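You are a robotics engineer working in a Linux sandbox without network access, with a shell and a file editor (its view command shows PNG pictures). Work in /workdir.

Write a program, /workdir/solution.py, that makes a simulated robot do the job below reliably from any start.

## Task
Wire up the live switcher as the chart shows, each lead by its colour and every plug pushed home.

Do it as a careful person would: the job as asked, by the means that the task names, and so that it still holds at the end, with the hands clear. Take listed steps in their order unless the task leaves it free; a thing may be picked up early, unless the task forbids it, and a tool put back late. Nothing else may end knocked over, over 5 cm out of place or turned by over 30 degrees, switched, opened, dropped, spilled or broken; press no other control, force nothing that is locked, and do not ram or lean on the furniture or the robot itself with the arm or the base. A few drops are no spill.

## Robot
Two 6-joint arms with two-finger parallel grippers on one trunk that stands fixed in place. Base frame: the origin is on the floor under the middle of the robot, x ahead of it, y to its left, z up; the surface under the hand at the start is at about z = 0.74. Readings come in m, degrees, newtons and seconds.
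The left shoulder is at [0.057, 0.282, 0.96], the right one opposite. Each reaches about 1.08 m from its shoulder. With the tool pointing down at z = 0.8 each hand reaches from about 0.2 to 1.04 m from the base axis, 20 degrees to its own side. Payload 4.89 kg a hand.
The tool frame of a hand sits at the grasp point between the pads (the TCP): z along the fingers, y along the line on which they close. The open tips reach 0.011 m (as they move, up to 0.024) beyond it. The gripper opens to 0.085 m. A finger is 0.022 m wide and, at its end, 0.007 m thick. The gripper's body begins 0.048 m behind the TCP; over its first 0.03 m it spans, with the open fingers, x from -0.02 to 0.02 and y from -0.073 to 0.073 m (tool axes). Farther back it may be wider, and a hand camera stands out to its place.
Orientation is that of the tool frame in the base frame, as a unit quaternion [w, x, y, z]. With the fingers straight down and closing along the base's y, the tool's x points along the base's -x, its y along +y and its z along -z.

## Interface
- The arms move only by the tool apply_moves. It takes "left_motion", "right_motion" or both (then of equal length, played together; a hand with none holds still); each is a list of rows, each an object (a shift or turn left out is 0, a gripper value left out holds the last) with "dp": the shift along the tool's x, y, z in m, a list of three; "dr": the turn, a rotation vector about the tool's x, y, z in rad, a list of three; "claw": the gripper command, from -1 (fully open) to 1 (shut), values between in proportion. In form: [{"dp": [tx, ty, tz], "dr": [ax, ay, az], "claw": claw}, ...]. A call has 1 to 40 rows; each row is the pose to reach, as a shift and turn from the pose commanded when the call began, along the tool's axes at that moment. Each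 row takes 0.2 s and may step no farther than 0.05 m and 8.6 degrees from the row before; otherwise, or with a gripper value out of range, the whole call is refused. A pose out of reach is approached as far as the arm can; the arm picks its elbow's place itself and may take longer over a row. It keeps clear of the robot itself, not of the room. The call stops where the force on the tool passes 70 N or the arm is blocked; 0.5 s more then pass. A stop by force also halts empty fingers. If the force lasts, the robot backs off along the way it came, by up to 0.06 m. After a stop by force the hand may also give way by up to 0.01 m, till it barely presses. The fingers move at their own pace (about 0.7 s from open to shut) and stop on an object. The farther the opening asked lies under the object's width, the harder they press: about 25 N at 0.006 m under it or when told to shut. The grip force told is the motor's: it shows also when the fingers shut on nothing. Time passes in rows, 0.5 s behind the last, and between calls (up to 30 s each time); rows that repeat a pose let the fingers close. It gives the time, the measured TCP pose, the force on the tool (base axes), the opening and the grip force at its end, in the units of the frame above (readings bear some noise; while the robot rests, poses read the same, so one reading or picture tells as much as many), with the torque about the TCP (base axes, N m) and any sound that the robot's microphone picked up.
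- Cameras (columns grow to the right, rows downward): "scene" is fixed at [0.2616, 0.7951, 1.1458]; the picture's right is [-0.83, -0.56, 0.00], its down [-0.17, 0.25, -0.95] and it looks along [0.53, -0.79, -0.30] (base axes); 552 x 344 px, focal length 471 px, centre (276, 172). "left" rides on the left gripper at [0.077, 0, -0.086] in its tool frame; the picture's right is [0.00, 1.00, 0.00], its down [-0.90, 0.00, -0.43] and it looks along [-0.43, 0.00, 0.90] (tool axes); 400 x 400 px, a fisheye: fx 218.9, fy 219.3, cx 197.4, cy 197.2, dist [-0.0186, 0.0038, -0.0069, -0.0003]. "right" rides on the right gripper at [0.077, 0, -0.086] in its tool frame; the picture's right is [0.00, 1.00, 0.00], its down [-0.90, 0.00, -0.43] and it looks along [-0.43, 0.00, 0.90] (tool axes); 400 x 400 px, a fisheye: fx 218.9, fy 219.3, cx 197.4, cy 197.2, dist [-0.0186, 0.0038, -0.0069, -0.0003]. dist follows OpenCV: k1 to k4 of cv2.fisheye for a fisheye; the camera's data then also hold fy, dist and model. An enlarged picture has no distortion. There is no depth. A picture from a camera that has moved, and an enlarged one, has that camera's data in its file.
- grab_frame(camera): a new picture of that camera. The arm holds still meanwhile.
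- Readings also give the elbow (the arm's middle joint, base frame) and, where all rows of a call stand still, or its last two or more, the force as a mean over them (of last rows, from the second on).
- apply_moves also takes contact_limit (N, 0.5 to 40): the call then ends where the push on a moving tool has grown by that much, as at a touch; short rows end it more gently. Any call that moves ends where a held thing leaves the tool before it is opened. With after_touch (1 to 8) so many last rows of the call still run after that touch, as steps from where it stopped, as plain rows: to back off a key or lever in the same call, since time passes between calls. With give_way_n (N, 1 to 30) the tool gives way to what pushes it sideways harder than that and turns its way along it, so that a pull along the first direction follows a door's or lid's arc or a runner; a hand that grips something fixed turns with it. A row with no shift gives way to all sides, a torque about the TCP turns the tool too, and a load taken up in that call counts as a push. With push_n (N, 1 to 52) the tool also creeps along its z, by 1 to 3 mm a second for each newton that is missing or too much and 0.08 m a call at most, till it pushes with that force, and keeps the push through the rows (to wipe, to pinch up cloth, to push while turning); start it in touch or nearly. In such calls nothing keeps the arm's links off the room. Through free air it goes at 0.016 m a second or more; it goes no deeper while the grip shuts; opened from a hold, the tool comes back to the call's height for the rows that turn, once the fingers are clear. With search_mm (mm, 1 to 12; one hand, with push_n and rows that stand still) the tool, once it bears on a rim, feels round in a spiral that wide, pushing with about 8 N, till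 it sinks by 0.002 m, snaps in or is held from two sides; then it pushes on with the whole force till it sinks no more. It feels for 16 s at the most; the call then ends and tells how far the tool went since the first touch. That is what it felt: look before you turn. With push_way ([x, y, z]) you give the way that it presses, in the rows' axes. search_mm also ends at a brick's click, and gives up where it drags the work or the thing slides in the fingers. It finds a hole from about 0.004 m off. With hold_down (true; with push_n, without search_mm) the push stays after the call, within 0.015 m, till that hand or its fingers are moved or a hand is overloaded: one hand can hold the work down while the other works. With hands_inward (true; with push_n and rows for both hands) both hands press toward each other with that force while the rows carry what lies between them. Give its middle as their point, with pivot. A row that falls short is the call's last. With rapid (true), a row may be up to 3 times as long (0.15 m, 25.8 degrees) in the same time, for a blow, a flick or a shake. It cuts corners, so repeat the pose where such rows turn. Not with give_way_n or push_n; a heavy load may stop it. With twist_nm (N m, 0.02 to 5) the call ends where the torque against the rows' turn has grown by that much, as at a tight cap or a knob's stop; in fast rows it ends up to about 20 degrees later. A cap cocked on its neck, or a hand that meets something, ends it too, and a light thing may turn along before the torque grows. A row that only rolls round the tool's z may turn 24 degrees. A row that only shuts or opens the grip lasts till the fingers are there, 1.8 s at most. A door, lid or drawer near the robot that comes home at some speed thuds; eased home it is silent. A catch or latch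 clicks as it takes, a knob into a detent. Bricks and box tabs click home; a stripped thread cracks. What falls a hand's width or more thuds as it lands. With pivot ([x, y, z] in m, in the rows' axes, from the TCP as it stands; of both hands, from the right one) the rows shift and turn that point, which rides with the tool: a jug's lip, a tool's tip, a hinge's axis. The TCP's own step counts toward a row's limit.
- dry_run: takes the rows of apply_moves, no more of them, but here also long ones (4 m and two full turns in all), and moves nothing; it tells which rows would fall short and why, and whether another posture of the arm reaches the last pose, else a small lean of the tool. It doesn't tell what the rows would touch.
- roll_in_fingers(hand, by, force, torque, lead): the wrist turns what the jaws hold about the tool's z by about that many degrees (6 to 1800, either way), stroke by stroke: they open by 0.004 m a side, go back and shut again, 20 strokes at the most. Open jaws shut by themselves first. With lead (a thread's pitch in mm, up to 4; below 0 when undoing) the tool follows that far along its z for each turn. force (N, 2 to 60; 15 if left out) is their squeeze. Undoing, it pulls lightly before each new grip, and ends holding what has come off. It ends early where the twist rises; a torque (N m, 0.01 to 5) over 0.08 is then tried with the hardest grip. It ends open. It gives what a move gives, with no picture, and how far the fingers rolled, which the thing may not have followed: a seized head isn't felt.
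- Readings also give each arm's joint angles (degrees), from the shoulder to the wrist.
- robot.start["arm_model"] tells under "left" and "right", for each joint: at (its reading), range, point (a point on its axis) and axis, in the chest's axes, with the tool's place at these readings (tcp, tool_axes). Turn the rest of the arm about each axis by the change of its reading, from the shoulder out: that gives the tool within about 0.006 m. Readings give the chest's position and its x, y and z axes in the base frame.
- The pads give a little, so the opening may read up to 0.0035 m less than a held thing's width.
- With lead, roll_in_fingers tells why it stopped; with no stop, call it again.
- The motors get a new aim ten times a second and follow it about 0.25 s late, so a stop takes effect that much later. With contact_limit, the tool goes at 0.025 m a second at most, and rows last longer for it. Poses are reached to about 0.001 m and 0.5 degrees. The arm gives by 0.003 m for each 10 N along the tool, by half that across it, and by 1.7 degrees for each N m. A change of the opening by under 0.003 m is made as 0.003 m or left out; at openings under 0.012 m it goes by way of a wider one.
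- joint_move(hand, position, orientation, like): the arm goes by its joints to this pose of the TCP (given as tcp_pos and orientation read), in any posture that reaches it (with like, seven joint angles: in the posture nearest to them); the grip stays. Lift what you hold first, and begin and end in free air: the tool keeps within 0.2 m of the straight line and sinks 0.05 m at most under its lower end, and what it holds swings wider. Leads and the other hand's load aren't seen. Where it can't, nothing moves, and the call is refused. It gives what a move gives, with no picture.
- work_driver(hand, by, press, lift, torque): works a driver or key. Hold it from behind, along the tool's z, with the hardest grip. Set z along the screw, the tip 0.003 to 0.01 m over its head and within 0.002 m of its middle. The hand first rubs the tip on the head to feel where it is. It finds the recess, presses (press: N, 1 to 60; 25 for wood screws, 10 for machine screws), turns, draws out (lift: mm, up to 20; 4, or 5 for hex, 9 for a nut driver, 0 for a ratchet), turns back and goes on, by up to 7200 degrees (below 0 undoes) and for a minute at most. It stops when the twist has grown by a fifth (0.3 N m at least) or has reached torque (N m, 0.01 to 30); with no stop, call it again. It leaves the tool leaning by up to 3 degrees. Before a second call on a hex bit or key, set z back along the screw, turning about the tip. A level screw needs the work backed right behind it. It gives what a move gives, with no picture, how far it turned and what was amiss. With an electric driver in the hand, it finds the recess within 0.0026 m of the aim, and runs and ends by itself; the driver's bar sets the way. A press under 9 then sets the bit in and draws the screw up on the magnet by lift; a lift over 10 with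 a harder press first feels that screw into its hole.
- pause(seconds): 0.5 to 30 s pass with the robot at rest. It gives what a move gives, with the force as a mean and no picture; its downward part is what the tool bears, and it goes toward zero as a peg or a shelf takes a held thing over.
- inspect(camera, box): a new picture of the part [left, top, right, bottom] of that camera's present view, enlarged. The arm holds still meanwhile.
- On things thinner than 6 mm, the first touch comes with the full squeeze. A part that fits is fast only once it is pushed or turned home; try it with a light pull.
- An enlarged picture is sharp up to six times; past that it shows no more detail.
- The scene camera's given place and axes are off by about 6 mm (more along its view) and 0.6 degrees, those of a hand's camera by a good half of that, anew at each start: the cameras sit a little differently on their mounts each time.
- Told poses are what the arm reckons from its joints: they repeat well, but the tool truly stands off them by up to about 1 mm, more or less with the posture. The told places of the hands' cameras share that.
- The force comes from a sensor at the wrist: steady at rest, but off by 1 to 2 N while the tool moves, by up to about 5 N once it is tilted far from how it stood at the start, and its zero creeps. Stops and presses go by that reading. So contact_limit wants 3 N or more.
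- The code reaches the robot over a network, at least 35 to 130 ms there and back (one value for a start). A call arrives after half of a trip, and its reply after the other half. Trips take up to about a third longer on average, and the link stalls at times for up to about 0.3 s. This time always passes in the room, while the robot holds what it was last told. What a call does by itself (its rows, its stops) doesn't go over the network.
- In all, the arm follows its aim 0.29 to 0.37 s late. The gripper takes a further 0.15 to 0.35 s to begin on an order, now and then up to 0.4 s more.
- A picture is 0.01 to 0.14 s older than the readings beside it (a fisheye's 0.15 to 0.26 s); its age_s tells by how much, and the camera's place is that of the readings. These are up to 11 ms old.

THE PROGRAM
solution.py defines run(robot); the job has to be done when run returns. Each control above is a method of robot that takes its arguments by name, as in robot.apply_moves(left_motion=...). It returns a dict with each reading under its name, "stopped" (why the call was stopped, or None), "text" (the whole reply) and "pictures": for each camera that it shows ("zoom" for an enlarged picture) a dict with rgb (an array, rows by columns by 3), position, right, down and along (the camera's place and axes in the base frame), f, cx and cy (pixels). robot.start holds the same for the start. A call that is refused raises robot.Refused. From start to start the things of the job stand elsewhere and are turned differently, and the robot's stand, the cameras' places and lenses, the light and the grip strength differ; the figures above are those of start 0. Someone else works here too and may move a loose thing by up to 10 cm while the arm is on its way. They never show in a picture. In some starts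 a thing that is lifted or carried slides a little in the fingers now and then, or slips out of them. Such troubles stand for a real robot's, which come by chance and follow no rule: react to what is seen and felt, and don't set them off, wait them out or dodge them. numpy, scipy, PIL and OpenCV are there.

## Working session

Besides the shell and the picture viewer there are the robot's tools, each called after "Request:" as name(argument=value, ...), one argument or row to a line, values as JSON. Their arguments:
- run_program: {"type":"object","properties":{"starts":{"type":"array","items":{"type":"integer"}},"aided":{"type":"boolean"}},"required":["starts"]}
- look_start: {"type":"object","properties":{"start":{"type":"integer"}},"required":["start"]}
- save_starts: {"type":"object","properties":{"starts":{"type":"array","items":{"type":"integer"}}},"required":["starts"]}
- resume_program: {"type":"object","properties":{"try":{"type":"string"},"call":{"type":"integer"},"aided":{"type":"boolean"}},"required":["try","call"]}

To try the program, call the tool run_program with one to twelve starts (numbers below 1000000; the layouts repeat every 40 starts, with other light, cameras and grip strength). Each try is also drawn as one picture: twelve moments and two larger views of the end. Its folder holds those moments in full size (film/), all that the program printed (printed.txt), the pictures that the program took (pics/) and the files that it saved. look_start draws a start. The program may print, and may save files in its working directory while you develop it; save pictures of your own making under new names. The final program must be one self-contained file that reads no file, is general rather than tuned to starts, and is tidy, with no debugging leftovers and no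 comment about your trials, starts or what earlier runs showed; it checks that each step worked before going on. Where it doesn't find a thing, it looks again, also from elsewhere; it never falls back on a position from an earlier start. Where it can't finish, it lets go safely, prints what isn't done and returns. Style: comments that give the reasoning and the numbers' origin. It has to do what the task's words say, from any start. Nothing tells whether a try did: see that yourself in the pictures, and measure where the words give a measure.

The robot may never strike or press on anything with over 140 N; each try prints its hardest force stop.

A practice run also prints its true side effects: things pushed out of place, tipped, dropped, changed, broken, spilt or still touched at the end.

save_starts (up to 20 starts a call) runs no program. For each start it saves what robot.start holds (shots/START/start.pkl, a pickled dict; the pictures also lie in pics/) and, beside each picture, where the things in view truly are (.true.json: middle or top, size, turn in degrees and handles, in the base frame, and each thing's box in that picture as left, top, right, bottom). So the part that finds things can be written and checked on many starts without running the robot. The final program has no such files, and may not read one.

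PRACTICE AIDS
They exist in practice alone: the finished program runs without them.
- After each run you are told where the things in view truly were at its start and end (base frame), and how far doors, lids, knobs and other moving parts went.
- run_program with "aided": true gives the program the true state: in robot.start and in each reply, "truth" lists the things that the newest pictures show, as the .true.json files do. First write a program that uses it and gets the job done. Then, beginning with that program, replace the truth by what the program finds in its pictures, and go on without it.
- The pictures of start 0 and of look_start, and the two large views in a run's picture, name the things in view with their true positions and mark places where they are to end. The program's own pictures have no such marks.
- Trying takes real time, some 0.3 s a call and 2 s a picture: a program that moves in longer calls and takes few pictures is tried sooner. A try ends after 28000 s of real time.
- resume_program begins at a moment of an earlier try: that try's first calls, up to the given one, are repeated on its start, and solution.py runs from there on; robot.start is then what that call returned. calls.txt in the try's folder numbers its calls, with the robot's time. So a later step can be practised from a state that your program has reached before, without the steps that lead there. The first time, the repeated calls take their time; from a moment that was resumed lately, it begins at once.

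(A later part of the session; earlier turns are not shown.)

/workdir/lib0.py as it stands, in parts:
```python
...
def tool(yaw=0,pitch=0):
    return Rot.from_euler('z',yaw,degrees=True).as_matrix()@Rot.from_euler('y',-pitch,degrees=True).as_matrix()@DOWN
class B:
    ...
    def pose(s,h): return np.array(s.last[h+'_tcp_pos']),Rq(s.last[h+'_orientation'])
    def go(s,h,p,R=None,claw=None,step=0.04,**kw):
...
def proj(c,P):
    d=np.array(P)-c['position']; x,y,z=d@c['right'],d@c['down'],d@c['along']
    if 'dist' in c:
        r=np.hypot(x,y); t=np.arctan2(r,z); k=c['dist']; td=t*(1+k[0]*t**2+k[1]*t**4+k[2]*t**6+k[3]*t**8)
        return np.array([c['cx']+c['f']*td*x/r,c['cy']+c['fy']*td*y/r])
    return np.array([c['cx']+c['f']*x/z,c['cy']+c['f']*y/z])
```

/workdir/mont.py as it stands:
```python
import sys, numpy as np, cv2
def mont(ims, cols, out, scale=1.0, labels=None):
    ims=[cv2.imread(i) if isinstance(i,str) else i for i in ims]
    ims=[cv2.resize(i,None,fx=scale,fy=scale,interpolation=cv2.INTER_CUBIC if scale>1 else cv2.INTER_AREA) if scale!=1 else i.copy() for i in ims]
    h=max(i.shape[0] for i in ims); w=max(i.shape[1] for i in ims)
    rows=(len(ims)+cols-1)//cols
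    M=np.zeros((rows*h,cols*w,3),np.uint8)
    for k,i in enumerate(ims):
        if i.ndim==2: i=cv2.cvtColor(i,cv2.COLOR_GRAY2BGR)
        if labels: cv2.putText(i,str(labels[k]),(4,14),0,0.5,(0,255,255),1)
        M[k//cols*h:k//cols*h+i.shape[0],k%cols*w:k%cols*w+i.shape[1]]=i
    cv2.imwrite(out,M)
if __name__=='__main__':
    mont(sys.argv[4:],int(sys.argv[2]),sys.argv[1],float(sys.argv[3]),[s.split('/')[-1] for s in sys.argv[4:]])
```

```bash
cd /workdir; d=$(ls -d runs/* | tail -1); cut -c1-400 $d/printed.txt; python3 mont.py v/a.png 7 0.7 $d/pics/*zoom.png
```

```text
pre 2.1 [0.7337, 0.3412, 0.8084] [0.128, 0.097, 0.987, -0.013] [-0.1, -0.5, 0.0] [0.07, -0.03, 0.02] 0.0325 0.0 []
down 4.0 [0.7337, 0.3407, 0.7672] [0.134, 0.093, 0.987, -0.013] [-0.2, -0.7, 0.1] [0.11, -0.04, 0.03] 0.0325 0.0 []
shut 5.7 [0.7339, 0.3407, 0.768] [0.126, 0.092, 0.988, -0.012] [-0.1, -0.2, -0.5] [0.05, -0.07, 0.03] 0.014 24.6 []
up 6.7 [0.7335, 0.3413, 0.8076] [0.133, 0.097, 0.986, -0.013] [-0.4, -0.4, -1.0] [0.03, -0.1, 0.01] 0.014 24.5 []
front 8.6 [0.746, 0.1616, 0.8006] [0.13, -0.033, 0.991, 0.004] [-0.3, 0.1, -0.6] [0.02, -0.05, 0.0] 0.014 24.7 []
front 9.7 [0.7731, 0.163, 0.8011] [0.13, -0.037, 0.991, 0.005] [-0.2, -0.4, -1.0] [0.09, -0.06, 0.01] 0.014 24.7 []
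touch 11.9 [0.778, 0.1638, 0.8008] [0.13, -0.037, 0.991, 0.005] [-0.6, -0.3, -0.5] [0.04, -0.09, 0.0] 0.014 24.8 ["stopped in row 8 (left hand): the force on the tool changed by as much as was asked; the commanded pose now lies on the row's line, as far along as the tool got"]
     left green plug [0.794, 0.165, 0.78] -86.0 88
     left green plug [0.751, 0.081, 0.747] -13.0 88
     left desk microphone [0.897, 0.172, 0.872] -86.0 0
     scene green plug [0.794, 0.165, 0.78] -86.0 88
     scene green plug [0.751, 0.081, 0.747] -13.0 88
     scene desk microphone [0.897, 0.172, 0.872] -86.0 0
push 14.9 [0.7993, 0.1646, 0.8005] [0.125, -0.036, 0.991, 0.005] [-13.4, -1.6, 1.4] [0.09, 0.06, 0.0] 0.014 24.4 []
     left green plug [0.815, 0.166, 0.78] -86.0 89
     left green plug [0.751, 0.081, 0.747] -13.0 88
     left desk microphone [0.9, 0.172, 0.872] -86.0 0
     scene green plug [0.815, 0.166, 0.78] -86.0 89
     scene green plug [0.751, 0.081, 0.747] -13.0 88
     scene desk microphone [0.9, 0.172, 0.872] -86.0 0
push 17.9 [0.8186, 0.1662, 0.7996] [0.125, -0.037, 0.991, 0.005] [-9.1, -1.3, -0.2] [0.07, 0.14, 0.01] 0.014 25.0 ['heard: snap']
     left green plug [0.834, 0.168, 0.78] -86.0 90
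     left green plug [0.751, 0.081, 0.747] -13.0 88
     left desk microphone [0.909, 0.173, 0.872] -86.0 0
     scene green plug [0.834, 0.168, 0.78] -86.0 90
     scene green plug [0.751, 0.081, 0.747] -13.0 88
     scene desk microphone [0.909, 0.173, 0.872] -86.0 0
open 19.9 [0.8186, 0.1662, 0.7996] [0.124, -0.037, 0.992, 0.005] [-0.2, -0.6, -0.5] [0.08, -0.05, 0.05] 0.03 0.2 []
up 21.0 [0.8097, 0.1668, 0.8602] [0.13, -0.036, 0.991, 0.007] [0.0, -0.2, -0.6] [0.05, -0.05, 0.0] 0.03 0.1 []
     left green plug [0.834, 0.168, 0.78] -86.0 90
     left green plug [0.751, 0.081, 0.747] -13.0 88
     left desk microphone [0.909, 0.173, 0.872] -86.0 0
     scene green plug [0.834, 0.168, 0.78] -86.0 90
     scene green plug [0.751, 0.081, 0.747] -13.0 88
     scene desk microphone [0.909, 0.173, 0.872] -86.0 0
pre 25.5 [0.7058, -0.3162, 0.8056] [0.128, 0.154, 0.979, -0.019] [0.5, -0.7, 0.0] [0.08, 0.05, 0.04] 0.0316 0.0 []
down 27.1 [0.7058, -0.3159, 0.7658] [0.13, 0.156, 0.979, -0.021] [-0.3, 0.2, -0.1] [-0.06, -0.07, 0.01] 0.0316 0.0 []
shut 28.8 [0.7057, -0.3161, 0.7666] [0.13, 0.156, 0.979, -0.021] [-0.5, -0.3, 2.3] [-0.04, -0.11, 0.0] 0.0171 24.7 []
up 29.8 [0.7057, -0.3162, 0.805] [0.13, 0.156, 0.979, -0.021] [-0.3, 0.7, -0.1] [-0.11, -0.03, -0.06] 0.0171 24.8 []
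front 31.6 [0.7777, -0.2174, 0.8003] [0.128, 0.016, 0.992, 0.0] [-0.6, 0.0, -0.4] [-0.03, -0.09, 0.01] 0.0171 25.0 []
front 32.6 [0.8032, -0.22, 0.8004] [0.131, 0.015, 0.991, -0.005] [-0.7, -0.2, -0.3] [-0.01, -0.13, 0.0] 0.0171 24.6 []
touch 34.6 [0.8077, -0.2198, 0.8015] [0.132, 0.015, 0.991, -0.005] [-0.5, 0.4, 1.2] [-0.07, -0.12, 0.0] 0.0171 25.0 ["stopped in row 7 (right hand): the force on the tool changed by as much as was asked; the commanded pose now lies on the row's line, as far along as the tool got"]
     right orange plug [0.812, -0.037, 0.745] -107.0 90
     right orange plug [0.814, -0.221, 0.78] -92.0 90
     right recorder [0.909, -0.223, 0.775] -92.0 0
     scene orange plug [0.812, -0.037, 0.745] -107.0 90
     scene orange plug [0.814, -0.221, 0.78] -92.0 90
     scene recorder [0.909, -0.223, 0.775] -92.0 0
push 37.7 [0.8259, -0.2201, 0.8011] [0.126, 0.015, 0.992, -0.005] [-9.4, 0.1, 0.7] [-0.08, 0.08, -0.03] 0.0168 25.1 ['heard: snap']
     right orange plug [0.813, -0.031, 0.745] -102.0 90
     right orange plug [0.832, -0.221, 0.78] -92.0 91
     right recorder [0.918, -0.223, 0.775] -92.0 0
     scene orange plug [0.813, -0.031, 0.745] -102.0 90
     scene orange plug [0.832, -0.221, 0.78] -92.0 91
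     scene recorder [0.918, -0.223, 0.775] -92.0 0
open 39.7 [0.8259, -0.2201, 0.8012] [0.126, 0.015, 0.992, -0.005] [-1.0, 0.4, -0.3] [-0.08, -0.15, -0.02] 0.03 0.1 []
up 40.9 [0.818, -0.2205, 0.8603] [0.129, 0.016, 0.991, -0.003] [0.0, 0.4, -0.4] [-0.09, -0.03, -0.02] 0.03 0.0 []
     right orange plug [0.813, -0.031, 0.745] -102.0 90
     right orange plug [0.832, -0.221, 0.78] -92.0 91
     right recorder [0.918, -0.223, 0.775] -92.0 0
     scene orange plug [0.813, -0.031, 0.745] -102.0 90
     scene orange plug [0.832, -0.221, 0.78] -92.0 91
     scene recorder [0.918, -0.223, 0.775] -92.0 0
```

View /workdir/v/a.png

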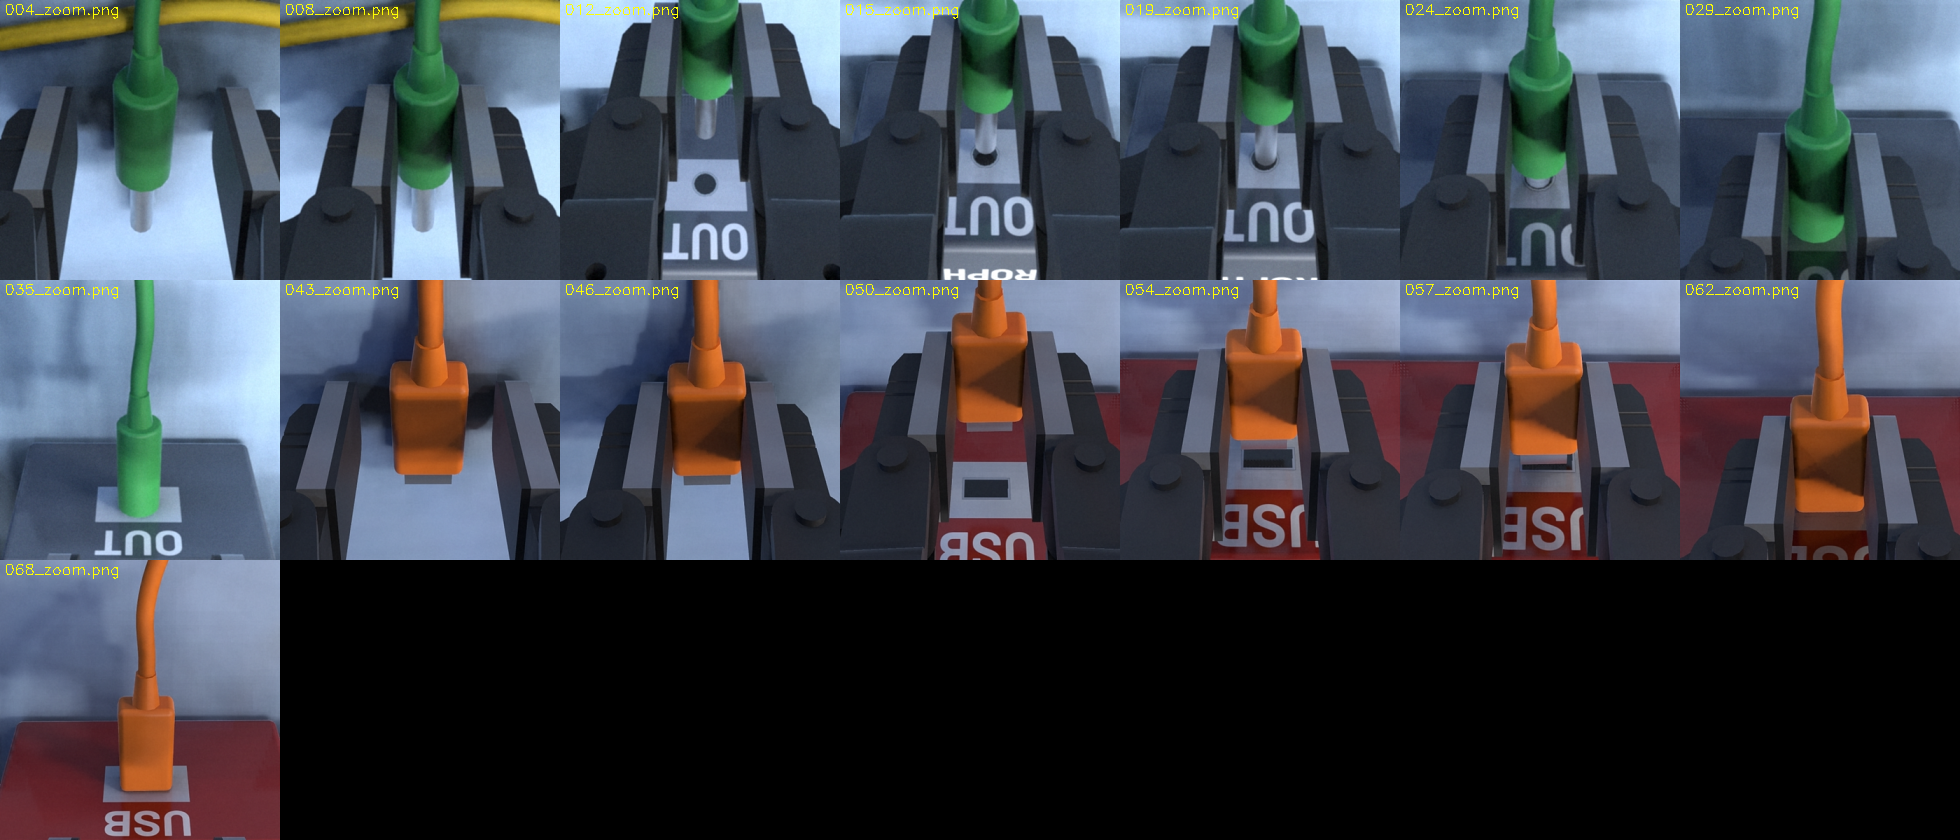

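```bash
cd /workdir; cat lib0.py > solution.py; cat >> solution.py <<'E'
def run(robot):
    b=B(robot); out={}; T={}
    def tr(r):
        for t in r.get('truth',[]): T[(t['name'],tuple(t['centre']))]=t
    def Z(h,P,w,tag,hh=None):
        hh=hh or w
        u,v=proj(cam(h),P); r=robot.inspect(camera=h,box=[int(x) for x in [max(0,u-w),max(0,v-hh),min(400,u+w),min(400,v+hh)]]); tr(r)
        out.setdefault(tag,[]).append((h,r['pictures']['zoom'],b.pose(h)))
    def F(h,tag):
        r=robot.grab_frame(camera=h); tr(r); out.setdefault(tag,[]).append((h,r['pictures'][h],b.pose(h))); return r
    def cam(h):
        p,R=b.pose(h); c=dict(robot.start['pictures'][h]); c['position']=p+R@[0.077,0,-0.086]; c['right']=R@[0,1,0]; c['down']=R@[-.902,0,-.431]; c['along']=R@[-.431,0,.902]; return c
    tr(robot.start)
    for h,s in (('left',1),('right',-1)):
        b.go(h,[0.64,0.25*s,0.86],tool(0,0)); p,R=b.pose(h)
        Z(h,p+R@[0,0,0],95,'fingers',50)
        b.go(h,[0.73,0.25*s-0.03,0.97],tool(0,0)); r=F(h,'survey')
        for t in list(T.values()):
            if 'plug' in t['name'] and (t['name'][0] in 'yg')==(s>0): Z(h,t['centre'],33,'plug')
        for y in (0.38,0.13) if s>0 else (-0.12,-0.37):
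            b.go(h,[0.69,y,0.92],tool(0,38)); Z(h,[0.86,y,0.79],125,'sockets',50)
            if y==-0.12:
                b.go(h,[0.70,y,1.03],tool(0,60)); Z(h,[1.14,y,0.88],115,'chart',70); F(h,'chartf')
        b.go(h,[0.55,0.4*s,1.0],tool(0,0))
    out['truth']=list(T.values())
    pickle.dump(out,open('geo.pkl','wb'))
E
```

```text
(no output)
```

Request:
run_program(
  starts=[0,1,3,6,8,11,13,16,19,21,25,27],
  aided=true,
)

```text
start 0: the program ran to its end; ended at 22 s after 29 calls; force stops 0; side effects: none; picture: runs/007_start0/film.png
truly, at the start (base frame, m): yellow lead middle [0.72, 0.262, 0.743]; yellow plug middle [0.843, 0.443, 0.746], turned -97.0 degrees; yellow plug middle [0.792, 0.056, 0.746], turned -97.0 degrees; green lead middle [0.66, 0.249, 0.744]; green plug middle [0.749, 0.338, 0.747], turned -101.0 degrees; green plug middle [0.723, 0.132, 0.747], turned -101.0 degrees; blue lead middle [0.65, -0.238, 0.743]; blue plug middle [0.694, -0.024, 0.746], turned -74.0 degrees; blue plug middle [0.799, -0.399, 0.746], turned -75.0 degrees; orange lead middle [0.679, -0.197, 0.743]; orange plug middle [0.772, -0.116, 0.745], turned -108.0 degrees; orange plug middle [0.712, -0.318, 0.745], turned -108.0 degrees; desk microphone middle [0.897, 0.172, 0.872], turned -86.0 degrees; remote camera middle [0.92, 0.315, 0.817], turned -90.0 degrees; recorder middle [0.909, -0.223, 0.775], turned -92.0 degrees; monitor middle [0.919, -0.37, 0.842], turned -90.0 degrees
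truly, at the end (base frame, m): yellow lead middle [0.72, 0.262, 0.743]; yellow plug middle [0.843, 0.443, 0.746], turned -97.0 degrees; yellow plug middle [0.792, 0.056, 0.746], turned -97.0 degrees; green lead middle [0.66, 0.249, 0.744]; green plug middle [0.749, 0.338, 0.747], turned -101.0 degrees; green plug middle [0.723, 0.132, 0.747], turned -101.0 degrees; blue lead middle [0.65, -0.238, 0.743]; blue plug middle [0.694, -0.024, 0.746], turned -74.0 degrees; blue plug middle [0.799, -0.399, 0.746], turned -75.0 degrees; orange lead middle [0.679, -0.197, 0.743]; orange plug middle [0.772, -0.116, 0.745], turned -108.0 degrees; orange plug middle [0.712, -0.318, 0.745], turned -108.0 degrees; monitor middle [0.919, -0.37, 0.842], turned -90.0 degrees; remote camera middle [0.92, 0.315, 0.817], turned -90.0 degrees

start 1: the program ran to its end; ended at 22 s after 29 calls; force stops 0; side effects: none; picture: runs/007_start1/film.png
truly, at the start (base frame, m): yellow lead middle [0.646, 0.283, 0.743]; yellow plug middle [0.733, 0.483, 0.746], turned -87.0 degrees; yellow plug middle [0.756, 0.094, 0.746], turned -87.0 degrees; green lead middle [0.678, 0.297, 0.743]; green plug middle [0.773, 0.386, 0.747], turned -101.0 degrees; green plug middle [0.734, 0.18, 0.747], turned -101.0 degrees; blue lead middle [0.671, -0.179, 0.743]; blue plug middle [0.791, 0.004, 0.746], turned -97.0 degrees; blue plug middle [0.745, -0.384, 0.746], turned -97.0 degrees; orange lead middle [0.723, -0.18, 0.743]; orange plug middle [0.773, -0.067, 0.745], turned -82.0 degrees; orange plug middle [0.804, -0.275, 0.745], turned -82.0 degrees; remote camera middle [0.92, 0.411, 0.817], turned -90.0 degrees; desk microphone middle [0.902, 0.286, 0.872], turned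 -92.0 degrees; monitor middle [0.919, -0.27, 0.842], turned -90.0 degrees
truly, at the end (base frame, m): yellow lead middle [0.646, 0.283, 0.743]; yellow plug middle [0.733, 0.483, 0.746], turned -87.0 degrees; yellow plug middle [0.756, 0.094, 0.746], turned -87.0 degrees; green lead middle [0.678, 0.297, 0.743]; green plug middle [0.773, 0.386, 0.747], turned -101.0 degrees; green plug middle [0.734, 0.18, 0.747], turned -101.0 degrees; blue lead middle [0.671, -0.179, 0.743]; blue plug middle [0.791, 0.004, 0.746], turned -97.0 degrees; blue plug middle [0.745, -0.384, 0.746], turned -97.0 degrees; orange lead middle [0.723, -0.18, 0.743]; orange plug middle [0.773, -0.067, 0.745], turned -82.0 degrees; orange plug middle [0.804, -0.275, 0.745], turned -82.0 degrees; remote camera middle [0.92, 0.411, 0.817], turned -90.0 degrees; desk microphone middle [0.902, 0.286, 0.872], turned -92.0 degrees; monitor middle [0.919, -0.27, 0.842], turned -90.0 degrees

start 3: the program ran to its end; ended at 24 s after 29 calls; force stops 0; side effects: none; picture: runs/007_start3/film.png
truly, at the start (base frame, m): yellow lead middle [0.73, 0.214, 0.743]; yellow plug middle [0.862, 0.387, 0.746], turned -101.0 degrees; yellow plug middle [0.787, 0.007, 0.746], turned -99.0 degrees; green lead middle [0.713, 0.136, 0.748]; green plug middle [0.748, 0.267, 0.748], turned -65.0 degrees; green plug middle [0.817, 0.07, 0.747], turned -62.0 degrees; blue lead middle [0.65, -0.298, 0.743]; blue plug middle [0.759, -0.109, 0.746], turned -93.0 degrees; blue plug middle [0.736, -0.498, 0.746], turned -93.0 degrees; orange lead middle [0.701, -0.347, 0.743]; orange plug middle [0.735, -0.227, 0.745], turned -74.0 degrees; orange plug middle [0.795, -0.429, 0.745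], turned -74.0 degrees; monitor middle [0.92, -0.42, 0.842], turned -90.0 degrees; recorder middle [0.92, -0.275, 0.775], turned -90.0 degrees
truly, at the end (base frame, m): yellow lead middle [0.73, 0.214, 0.743]; yellow plug middle [0.862, 0.387, 0.746], turned -101.0 degrees; yellow plug middle [0.787, 0.007, 0.746], turned -99.0 degrees; green lead middle [0.713, 0.136, 0.748]; green plug middle [0.748, 0.267, 0.748], turned -65.0 degrees; green plug middle [0.817, 0.07, 0.747], turned -62.0 degrees; blue lead middle [0.65, -0.298, 0.743]; blue plug middle [0.759, -0.109, 0.746], turned -93.0 degrees; blue plug middle [0.736, -0.498, 0.746], turned -93.0 degrees; orange lead middle [0.701, -0.347, 0.743]; orange plug middle [0.735, -0.227, 0.745], turned -74.0 degrees; orange plug middle [0.795, -0.429, 0.745], turned -74.0 degrees; monitor middle [0.92, -0.42, 0.842], turned -90.0 degrees; remote camera middle [0.92, 0.265, 0.817], turned -90.0 degrees

start 6: the program ran to its end; ended at 24 s after 29 calls; force stops 0; side effects: none; picture: runs/007_start6/film.png
truly, at the start (base frame, m): yellow lead middle [0.623, 0.283, 0.743]; yellow plug middle [0.674, 0.496, 0.746], turned -77.0 degrees; yellow plug middle [0.764, 0.116, 0.746], turned -77.0 degrees; green lead middle [0.657, 0.307, 0.743]; green plug middle [0.722, 0.419, 0.747], turned -84.0 degrees; green plug middle [0.743, 0.21, 0.747], turned -84.0 degrees; blue lead middle [0.65, -0.185, 0.743]; blue plug middle [0.69, 0.029, 0.746], turned -74.0 degrees; blue plug middle [0.798, -0.346, 0.746], turned -74.0 degrees; orange lead middle [0.715, -0.039, 0.743]; orange plug middle [0.774, 0.074, 0.745], turned -89.0 degrees; orange plug middle [0.777, -0.136, 0.745],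 turned -89.0 degrees; remote camera middle [0.92, 0.415, 0.817], turned -90.0 degrees; desk microphone middle [0.92, 0.28, 0.872], turned -90.0 degrees; switcher middle [0.92, 0.08, 0.78], turned -90.0 degrees
truly, at the end (base frame, m): yellow lead middle [0.623, 0.283, 0.743]; yellow plug middle [0.674, 0.496, 0.746], turned -77.0 degrees; yellow plug middle [0.764, 0.116, 0.746], turned -77.0 degrees; green lead middle [0.657, 0.307, 0.743]; green plug middle [0.722, 0.419, 0.747], turned -84.0 degrees; green plug middle [0.743, 0.21, 0.747], turned -84.0 degrees; blue lead middle [0.65, -0.185, 0.743]; blue plug middle [0.69, 0.029, 0.746], turned -74.0 degrees; blue plug middle [0.798, -0.346, 0.746], turned -74.0 degrees; orange lead middle [0.715, -0.039, 0.743]; orange plug middle [0.774, 0.074, 0.745], turned -89.0 degrees; orange plug middle [0.777, -0.136, 0.745], turned -89.0 degrees; remote camera middle [0.92, 0.415, 0.817], turned -90.0 degrees; monitor middle [0.919, -0.27, 0.842], turned -90.0 degrees; desk microphone middle [0.92, 0.28, 0.872], turned -90.0 degrees

start 8: the program ran to its end; ended at 22 s after 29 calls; force stops 0; side effects: none; picture: runs/007_start8/film.png
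truly, at the start (base frame, m): yellow lead middle [0.763, 0.217, 0.744]; yellow plug middle [0.887, 0.391, 0.746], turned -98.0 degrees; yellow plug middle [0.847, 0.024, 0.746], turned -91.0 degrees; green lead middle [0.749, 0.187, 0.745]; green plug middle [0.863, 0.237, 0.747], turned -123.0 degrees; green plug middle [0.776, 0.066, 0.747], turned -110.0 degrees; blue lead middle [0.68, -0.27, 0.743]; blue plug middle [0.812, -0.096, 0.746], turned -101.0 degrees; blue plug middle [0.741, -0.479, 0.746], turned -100.0 degrees; orange lead middle [0.74, -0.311, 0.743]; orange plug middle [0.799, -0.202, 0.745], turned -86.0 degrees; orange plug middle [0.812, -0.411, 0.745], turned -86.0 degrees; monitor middle [0.969, -0.42, 0.842], turned -90.0 degrees
truly, at the end (base frame, m): yellow lead middle [0.763, 0.217, 0.744]; yellow plug middle [0.887, 0.391, 0.746], turned -98.0 degrees; yellow plug middle [0.847, 0.024, 0.746], turned -91.0 degrees; green lead middle [0.749, 0.187, 0.745]; green plug middle [0.863, 0.237, 0.747], turned -123.0 degrees; green plug middle [0.776, 0.066, 0.747], turned -110.0 degrees; blue lead middle [0.68, -0.27, 0.743]; blue plug middle [0.812, -0.096, 0.746], turned -101.0 degrees; blue plug middle [0.741, -0.479, 0.746], turned -100.0 degrees; orange lead middle [0.74, -0.311, 0.743]; orange plug middle [0.799, -0.202, 0.745], turned -86.0 degrees; orange plug middle [0.812, -0.411, 0.745], turned -86.0 degrees

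start 11: the program ran to its end; ended at 23 s after 29 calls; force stops 0; side effects: none; picture: runs/007_start11/film.png
truly, at the start (base frame, m): yellow lead middle [0.691, 0.074, 0.743]; yellow plug middle [0.774, 0.276, 0.746], turned -86.0 degrees; yellow plug middle [0.804, -0.113, 0.746], turned -86.0 degrees; green lead middle [0.719, 0.114, 0.743]; green plug middle [0.785, 0.226, 0.747], turned -84.0 degrees; green plug middle [0.806, 0.017, 0.747], turned -84.0 degrees; blue lead middle [0.687, -0.37, 0.743]; blue plug middle [0.773, -0.17, 0.746], turned -87.0 degrees; blue plug middle [0.797, -0.559, 0.746], turned -87.0 degrees; orange lead middle [0.734, -0.296, 0.743]; orange plug middle [0.836, -0.226, 0.745], turned -114.0 degrees; orange plug middle [0.752, -0.419, 0.745], turned -114.0 degrees; remote camera middle [0.97, 0.215, 0.817], turned -90.0 degrees
truly, at the end (base frame, m): yellow lead middle [0.691, 0.074, 0.743]; yellow plug middle [0.774, 0.276, 0.746], turned -86.0 degrees; yellow plug middle [0.804, -0.113, 0.746], turned -86.0 degrees; green lead middle [0.719, 0.114, 0.743]; green plug middle [0.785, 0.226, 0.747], turned -84.0 degrees; green plug middle [0.806, 0.017, 0.747], turned -84.0 degrees; blue lead middle [0.687, -0.37, 0.743]; blue plug middle [0.773, -0.17, 0.746], turned -87.0 degrees; blue plug middle [0.797, -0.559, 0.746], turned -87.0 degrees; orange lead middle [0.734, -0.296, 0.743]; orange plug middle [0.836, -0.226, 0.745], turned -114.0 degrees; orange plug middle [0.752, -0.419, 0.745], turned -114.0 degrees

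start 13: the program ran to its end; ended at 22 s after 29 calls; force stops 0; side effects: none; picture: runs/007_start13/film.png
truly, at the start (base frame, m): yellow lead middle [0.699, 0.219, 0.743]; yellow plug middle [0.796, 0.414, 0.746], turned -91.0 degrees; yellow plug middle [0.798, 0.025, 0.746], turned -91.0 degrees; green lead middle [0.701, 0.136, 0.745]; green plug middle [0.674, 0.256, 0.748], turned -44.0 degrees; green plug middle [0.827, 0.142, 0.747], turned -32.0 degrees; blue lead middle [0.678, -0.228, 0.743]; blue plug middle [0.784, -0.038, 0.746], turned -93.0 degrees; blue plug middle [0.766, -0.428, 0.746], turned -93.0 degrees; orange lead middle [0.702, -0.245, 0.743]; orange plug middle [0.777, -0.147, 0.745], turned -95.0 degrees; orange plug middle [0.758, -0.356, 0.745], turned -95.0 degrees
truly, at the end (base frame, m): yellow lead middle [0.699, 0.219, 0.743]; yellow plug middle [0.796, 0.414, 0.746], turned -91.0 degrees; yellow plug middle [0.798, 0.025, 0.746], turned -91.0 degrees; green lead middle [0.701, 0.136, 0.745]; green plug middle [0.674, 0.256, 0.748], turned -44.0 degrees; green plug middle [0.827, 0.142, 0.747], turned -32.0 degrees; blue lead middle [0.678, -0.228, 0.743]; blue plug middle [0.784, -0.038, 0.746], turned -93.0 degrees; blue plug middle [0.766, -0.428, 0.746], turned -93.0 degrees; orange lead middle [0.702, -0.245, 0.743]; orange plug middle [0.777, -0.147, 0.745], turned -95.0 degrees; orange plug middle [0.758, -0.356, 0.745], turned -95.0 degrees; monitor middle [0.903, -0.375, 0.842], turned -94.0 degrees; remote camera middle [0.92, 0.315, 0.817], turned -90.0 degrees

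start 16: the program ran to its end; ended at 22 s after 29 calls; force stops 0; side effects: none; picture: runs/007_start16/film.png
truly, at the start (base frame, m): yellow lead middle [0.694, 0.244, 0.744]; yellow plug middle [0.814, 0.427, 0.746], turned -97.0 degrees; yellow plug middle [0.766, 0.04, 0.746], turned -96.0 degrees; green lead middle [0.642, 0.218, 0.746]; green plug middle [0.71, 0.323, 0.748], turned -90.0 degrees; green plug middle [0.73, 0.127, 0.747], turned -81.0 degrees; blue lead middle [0.676, -0.221, 0.743]; blue plug middle [0.763, -0.022, 0.746], turned -87.0 degrees; blue plug middle [0.781, -0.412, 0.746], turned -88.0 degrees; orange lead middle [0.665, -0.236, 0.747]; orange plug middle [0.708, -0.132, 0.746], turned -86.0 degrees; orange plug middle [0.756, -0.298, 0.745], turned -58.0 degrees
truly, at the end (base frame, m): yellow lead middle [0.694, 0.244, 0.744]; yellow plug middle [0.814, 0.427, 0.746], turned -97.0 degrees; yellow plug middle [0.766, 0.04, 0.746], turned -96.0 degrees; green lead middle [0.642, 0.218, 0.746]; green plug middle [0.71, 0.323, 0.748], turned -90.0 degrees; green plug middle [0.73, 0.127, 0.747], turned -81.0 degrees; blue lead middle [0.676, -0.221, 0.743]; blue plug middle [0.763, -0.022, 0.746], turned -87.0 degrees; blue plug middle [0.781, -0.412, 0.746], turned -88.0 degrees; orange lead middle [0.665, -0.236, 0.747]; orange plug middle [0.708, -0.132, 0.746], turned -86.0 degrees; orange plug middle [0.756, -0.298, 0.745], turned -58.0 degrees; monitor middle [0.919, -0.37, 0.842], turned -90.0 degrees; remote camera middle [0.919, 0.321, 0.817], turned -91.0 degrees; recorder middle [0.893, -0.223, 0.775], turned -92.0 degrees

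start 19: the program ran to its end; ended at 24 s after 29 calls; force stops 0; side effects: none; picture: runs/007_start19/film.png
truly, at the start (base frame, m): yellow lead middle [0.588, 0.135, 0.724]; yellow plug middle [0.686, 0.326, 0.748], turned -87.0 degrees; yellow plug middle [0.684, -0.06, 0.748], turned -95.0 degrees; green lead middle [0.716, 0.142, 0.743]; green plug middle [0.788, 0.25, 0.747], turned -88.0 degrees; green plug middle [0.797, 0.04, 0.747], turned -88.0 degrees; blue lead middle [0.69, -0.352, 0.744]; blue plug middle [0.783, -0.156, 0.746], turned -91.0 degrees; blue plug middle [0.784, -0.546, 0.746], turned -90.0 degrees; orange lead middle [0.69, -0.31, 0.744]; orange plug middle [0.742, -0.205, 0.746], turned -89.0 degrees; orange plug middle [0.771, -0.404, 0.745], turned -83.0 degrees; desk microphone middle [0.885, 0.133, 0.872], turned -84.0 degrees
truly, at the end (base frame, m): yellow lead middle [0.588, 0.135, 0.724]; yellow plug middle [0.686, 0.326, 0.748], turned -87.0 degrees; yellow plug middle [0.684, -0.06, 0.748], turned -95.0 degrees; green lead middle [0.716, 0.142, 0.743]; green plug middle [0.788, 0.25, 0.747], turned -88.0 degrees; green plug middle [0.797, 0.04, 0.747], turned -88.0 degrees; blue lead middle [0.69, -0.352, 0.744]; blue plug middle [0.783, -0.156, 0.746], turned -91.0 degrees; blue plug middle [0.784, -0.546, 0.746], turned -90.0 degrees; orange lead middle [0.69, -0.31, 0.744]; orange plug middle [0.742, -0.205, 0.746], turned -89.0 degrees; orange plug middle [0.771, -0.404, 0.745], turned -83.0 degrees; monitor middle [0.919, -0.42, 0.842], turned -90.0 degrees; recorder middle [0.907, -0.268, 0.775], turned -91.0 degrees; remote camera middle [0.92, 0.265, 0.817], turned -90.0 degrees

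start 21: the program ran to its end; ended at 23 s after 29 calls; force stops 0; side effects: none; picture: runs/007_start21/film.png
truly, at the start (base frame, m): yellow lead middle [0.611, 0.119, 0.743]; yellow plug middle [0.705, 0.316, 0.746], turned -89.0 degrees; yellow plug middle [0.713, -0.074, 0.746], turned -89.0 degrees; green lead middle [0.663, 0.137, 0.743]; green plug middle [0.74, 0.241, 0.747], turned -90.0 degrees; green plug middle [0.738, 0.031, 0.747], turned -90.0 degrees; blue lead middle [0.681, -0.291, 0.744]; blue plug middle [0.78, -0.083, 0.746], turned -92.0 degrees; blue plug middle [0.762, -0.473, 0.746], turned -93.0 degrees; orange lead middle [0.686, -0.252, 0.744]; orange plug middle [0.789, -0.185, 0.745], turned -115.0 degrees; orange plug middle [0.704, -0.374, 0.746], turned -113.0 degrees; monitor middle [0.902, -0.425, 0.842], turned -92.0 degrees; recorder middle [0.919, -0.275, 0.775], turned -90.0 degrees; switcher middle [0.919, -0.07, 0.78], turned -90.0 degrees
truly, at the end (base frame, m): yellow lead middle [0.611, 0.119, 0.743]; yellow plug middle [0.705, 0.316, 0.746], turned -89.0 degrees; yellow plug middle [0.713, -0.074, 0.746], turned -89.0 degrees; green lead middle [0.663, 0.137, 0.743]; green plug middle [0.74, 0.241, 0.747], turned -90.0 degrees; green plug middle [0.738, 0.031, 0.747], turned -90.0 degrees; blue lead middle [0.681, -0.291, 0.744]; blue plug middle [0.78, -0.083, 0.746], turned -92.0 degrees; blue plug middle [0.762, -0.473, 0.746], turned -93.0 degrees; orange lead middle [0.686, -0.252, 0.744]; orange plug middle [0.789, -0.185, 0.745], turned -115.0 degrees; orange plug middle [0.704, -0.374, 0.746], turned -113.0 degrees; monitor middle [0.902, -0.425, 0.842], turned -92.0 degrees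; remote camera middle [0.92, 0.265, 0.817], turned -90.0 degrees

start 25: the program ran to its end; ended at 23 s after 29 calls; force stops 0; side effects: none; picture: runs/007_start25/film.png
truly, at the start (base frame, m): yellow lead middle [0.692, 0.289, 0.743]; yellow plug middle [0.809, 0.473, 0.746], turned -96.0 degrees; yellow plug middle [0.771, 0.085, 0.746], turned -96.0 degrees; green lead middle [0.694, 0.232, 0.743]; green plug middle [0.772, 0.336, 0.747], turned -91.0 degrees; green plug middle [0.769, 0.126, 0.747], turned -91.0 degrees; blue lead middle [0.691, -0.165, 0.744]; blue plug middle [0.774, 0.026, 0.746], turned -93.0 degrees; blue plug middle [0.796, -0.361, 0.746], turned -90.0 degrees; orange lead middle [0.684, -0.106, 0.744]; orange plug middle [0.784, -0.033, 0.745], turned -112.0 degrees; orange plug middle [0.707, -0.226, 0.746], turned -111.0 degrees; remote camera middle [0.918, 0.375, 0.817], turned -87.0 degrees; desk microphone middle [0.895, 0.221, 0.872], turned -91.0 degrees
truly, at the end (base frame, m): yellow lead middle [0.692, 0.289, 0.743]; yellow plug middle [0.809, 0.473, 0.746], turned -96.0 degrees; yellow plug middle [0.771, 0.085, 0.746], turned -96.0 degrees; green lead middle [0.694, 0.232, 0.743]; green plug middle [0.772, 0.336, 0.747], turned -91.0 degrees; green plug middle [0.769, 0.126, 0.747], turned -91.0 degrees; blue lead middle [0.691, -0.165, 0.744]; blue plug middle [0.774, 0.026, 0.746], turned -93.0 degrees; blue plug middle [0.796, -0.361, 0.746], turned -90.0 degrees; orange lead middle [0.684, -0.106, 0.744]; orange plug middle [0.784, -0.033, 0.745], turned -112.0 degrees; orange plug middle [0.707, -0.226, 0.746], turned -111.0 degrees; remote camera middle [0.918, 0.375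, 0.817], turned -87.0 degrees; monitor middle [0.919, -0.32, 0.842], turned -90.0 degrees; desk microphone middle [0.895, 0.221, 0.872], turned -91.0 degrees

start 27: the program ran to its end; ended at 24 s after 29 calls; force stops 0; side effects: none; picture: runs/007_start27/film.png
truly, at the start (base frame, m): yellow lead middle [0.606, 0.17, 0.743]; yellow plug middle [0.696, 0.37, 0.746], turned -87.0 degrees; yellow plug middle [0.713, -0.02, 0.746], turned -87.0 degrees; green lead middle [0.707, 0.137, 0.743]; green plug middle [0.78, 0.245, 0.747], turned -88.0 degrees; green plug middle [0.788, 0.035, 0.747], turned -88.0 degrees; blue lead middle [0.633, -0.247, 0.743]; blue plug middle [0.75, -0.063, 0.746], turned -96.0 degrees; blue plug middle [0.711, -0.451, 0.746], turned -96.0 degrees; orange lead middle [0.695, -0.229, 0.743]; orange plug middle [0.793, -0.154, 0.745], turned -110.0 degrees; orange plug middle [0.72, -0.351, 0.745], turned -110.0 degrees; monitor middle [0.908, -0.388, 0.842], turned -98.0 degrees; recorder middle [0.919, -0.225, 0.775], turned -90.0 degrees
truly, at the end (base frame, m): yellow lead middle [0.606, 0.17, 0.743]; yellow plug middle [0.696, 0.37, 0.746], turned -87.0 degrees; yellow plug middle [0.713, -0.02, 0.746], turned -87.0 degrees; green lead middle [0.707, 0.137, 0.743]; green plug middle [0.78, 0.245, 0.747], turned -88.0 degrees; green plug middle [0.788, 0.035, 0.747], turned -88.0 degrees; blue lead middle [0.633, -0.247, 0.743]; blue plug middle [0.75, -0.063, 0.746], turned -96.0 degrees; blue plug middle [0.711, -0.451, 0.746], turned -96.0 degrees; orange lead middle [0.695, -0.229, 0.743]; orange plug middle [0.793, -0.154, 0.745], turned -110.0 degrees; orange plug middle [0.72,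 -0.351, 0.745], turned -110.0 degrees; monitor middle [0.908, -0.388, 0.842], turned -98.0 degrees; remote camera middle [0.92, 0.315, 0.817], turned -90.0 degrees
```

```bash
cd /workdir; ls runs; cat > data.py <<'E'
import pickle,glob
def load(lo=7,hi=18):
    D={}
    for f in sorted(glob.glob('runs/*/geo.pkl')):
        n=f.split('/')[1]
        if lo<=int(n[:3])<=hi: D[int(n.split('start')[1])]=pickle.load(open(f,'rb'))
    return D
E
python3 -c "
from data import *; from mont import *
D=load()
for tag,cols in (('fingers',4),('sockets',4),('chart',3)):
    ims=[x[1]['rgb'][::-1,::-1,::-1] for s in D for x in D[s][tag]]
    if tag=='sockets': ims=ims[:32]
    print(ims[0].shape, D[0][tag][0][1]['f']); mont(ims,cols,f'v/{tag}.png')
"
```

```text
003_start0
004_start0
005_start0
006_start0
007_start0
007_start1
007_start11
007_start13
007_start16
007_start19
007_start21
007_start25
007_start27
007_start3
007_start6
007_start8
(400, 400, 3) 385.4
(400, 400, 3) 300.4
(400, 400, 3) 311.7
```

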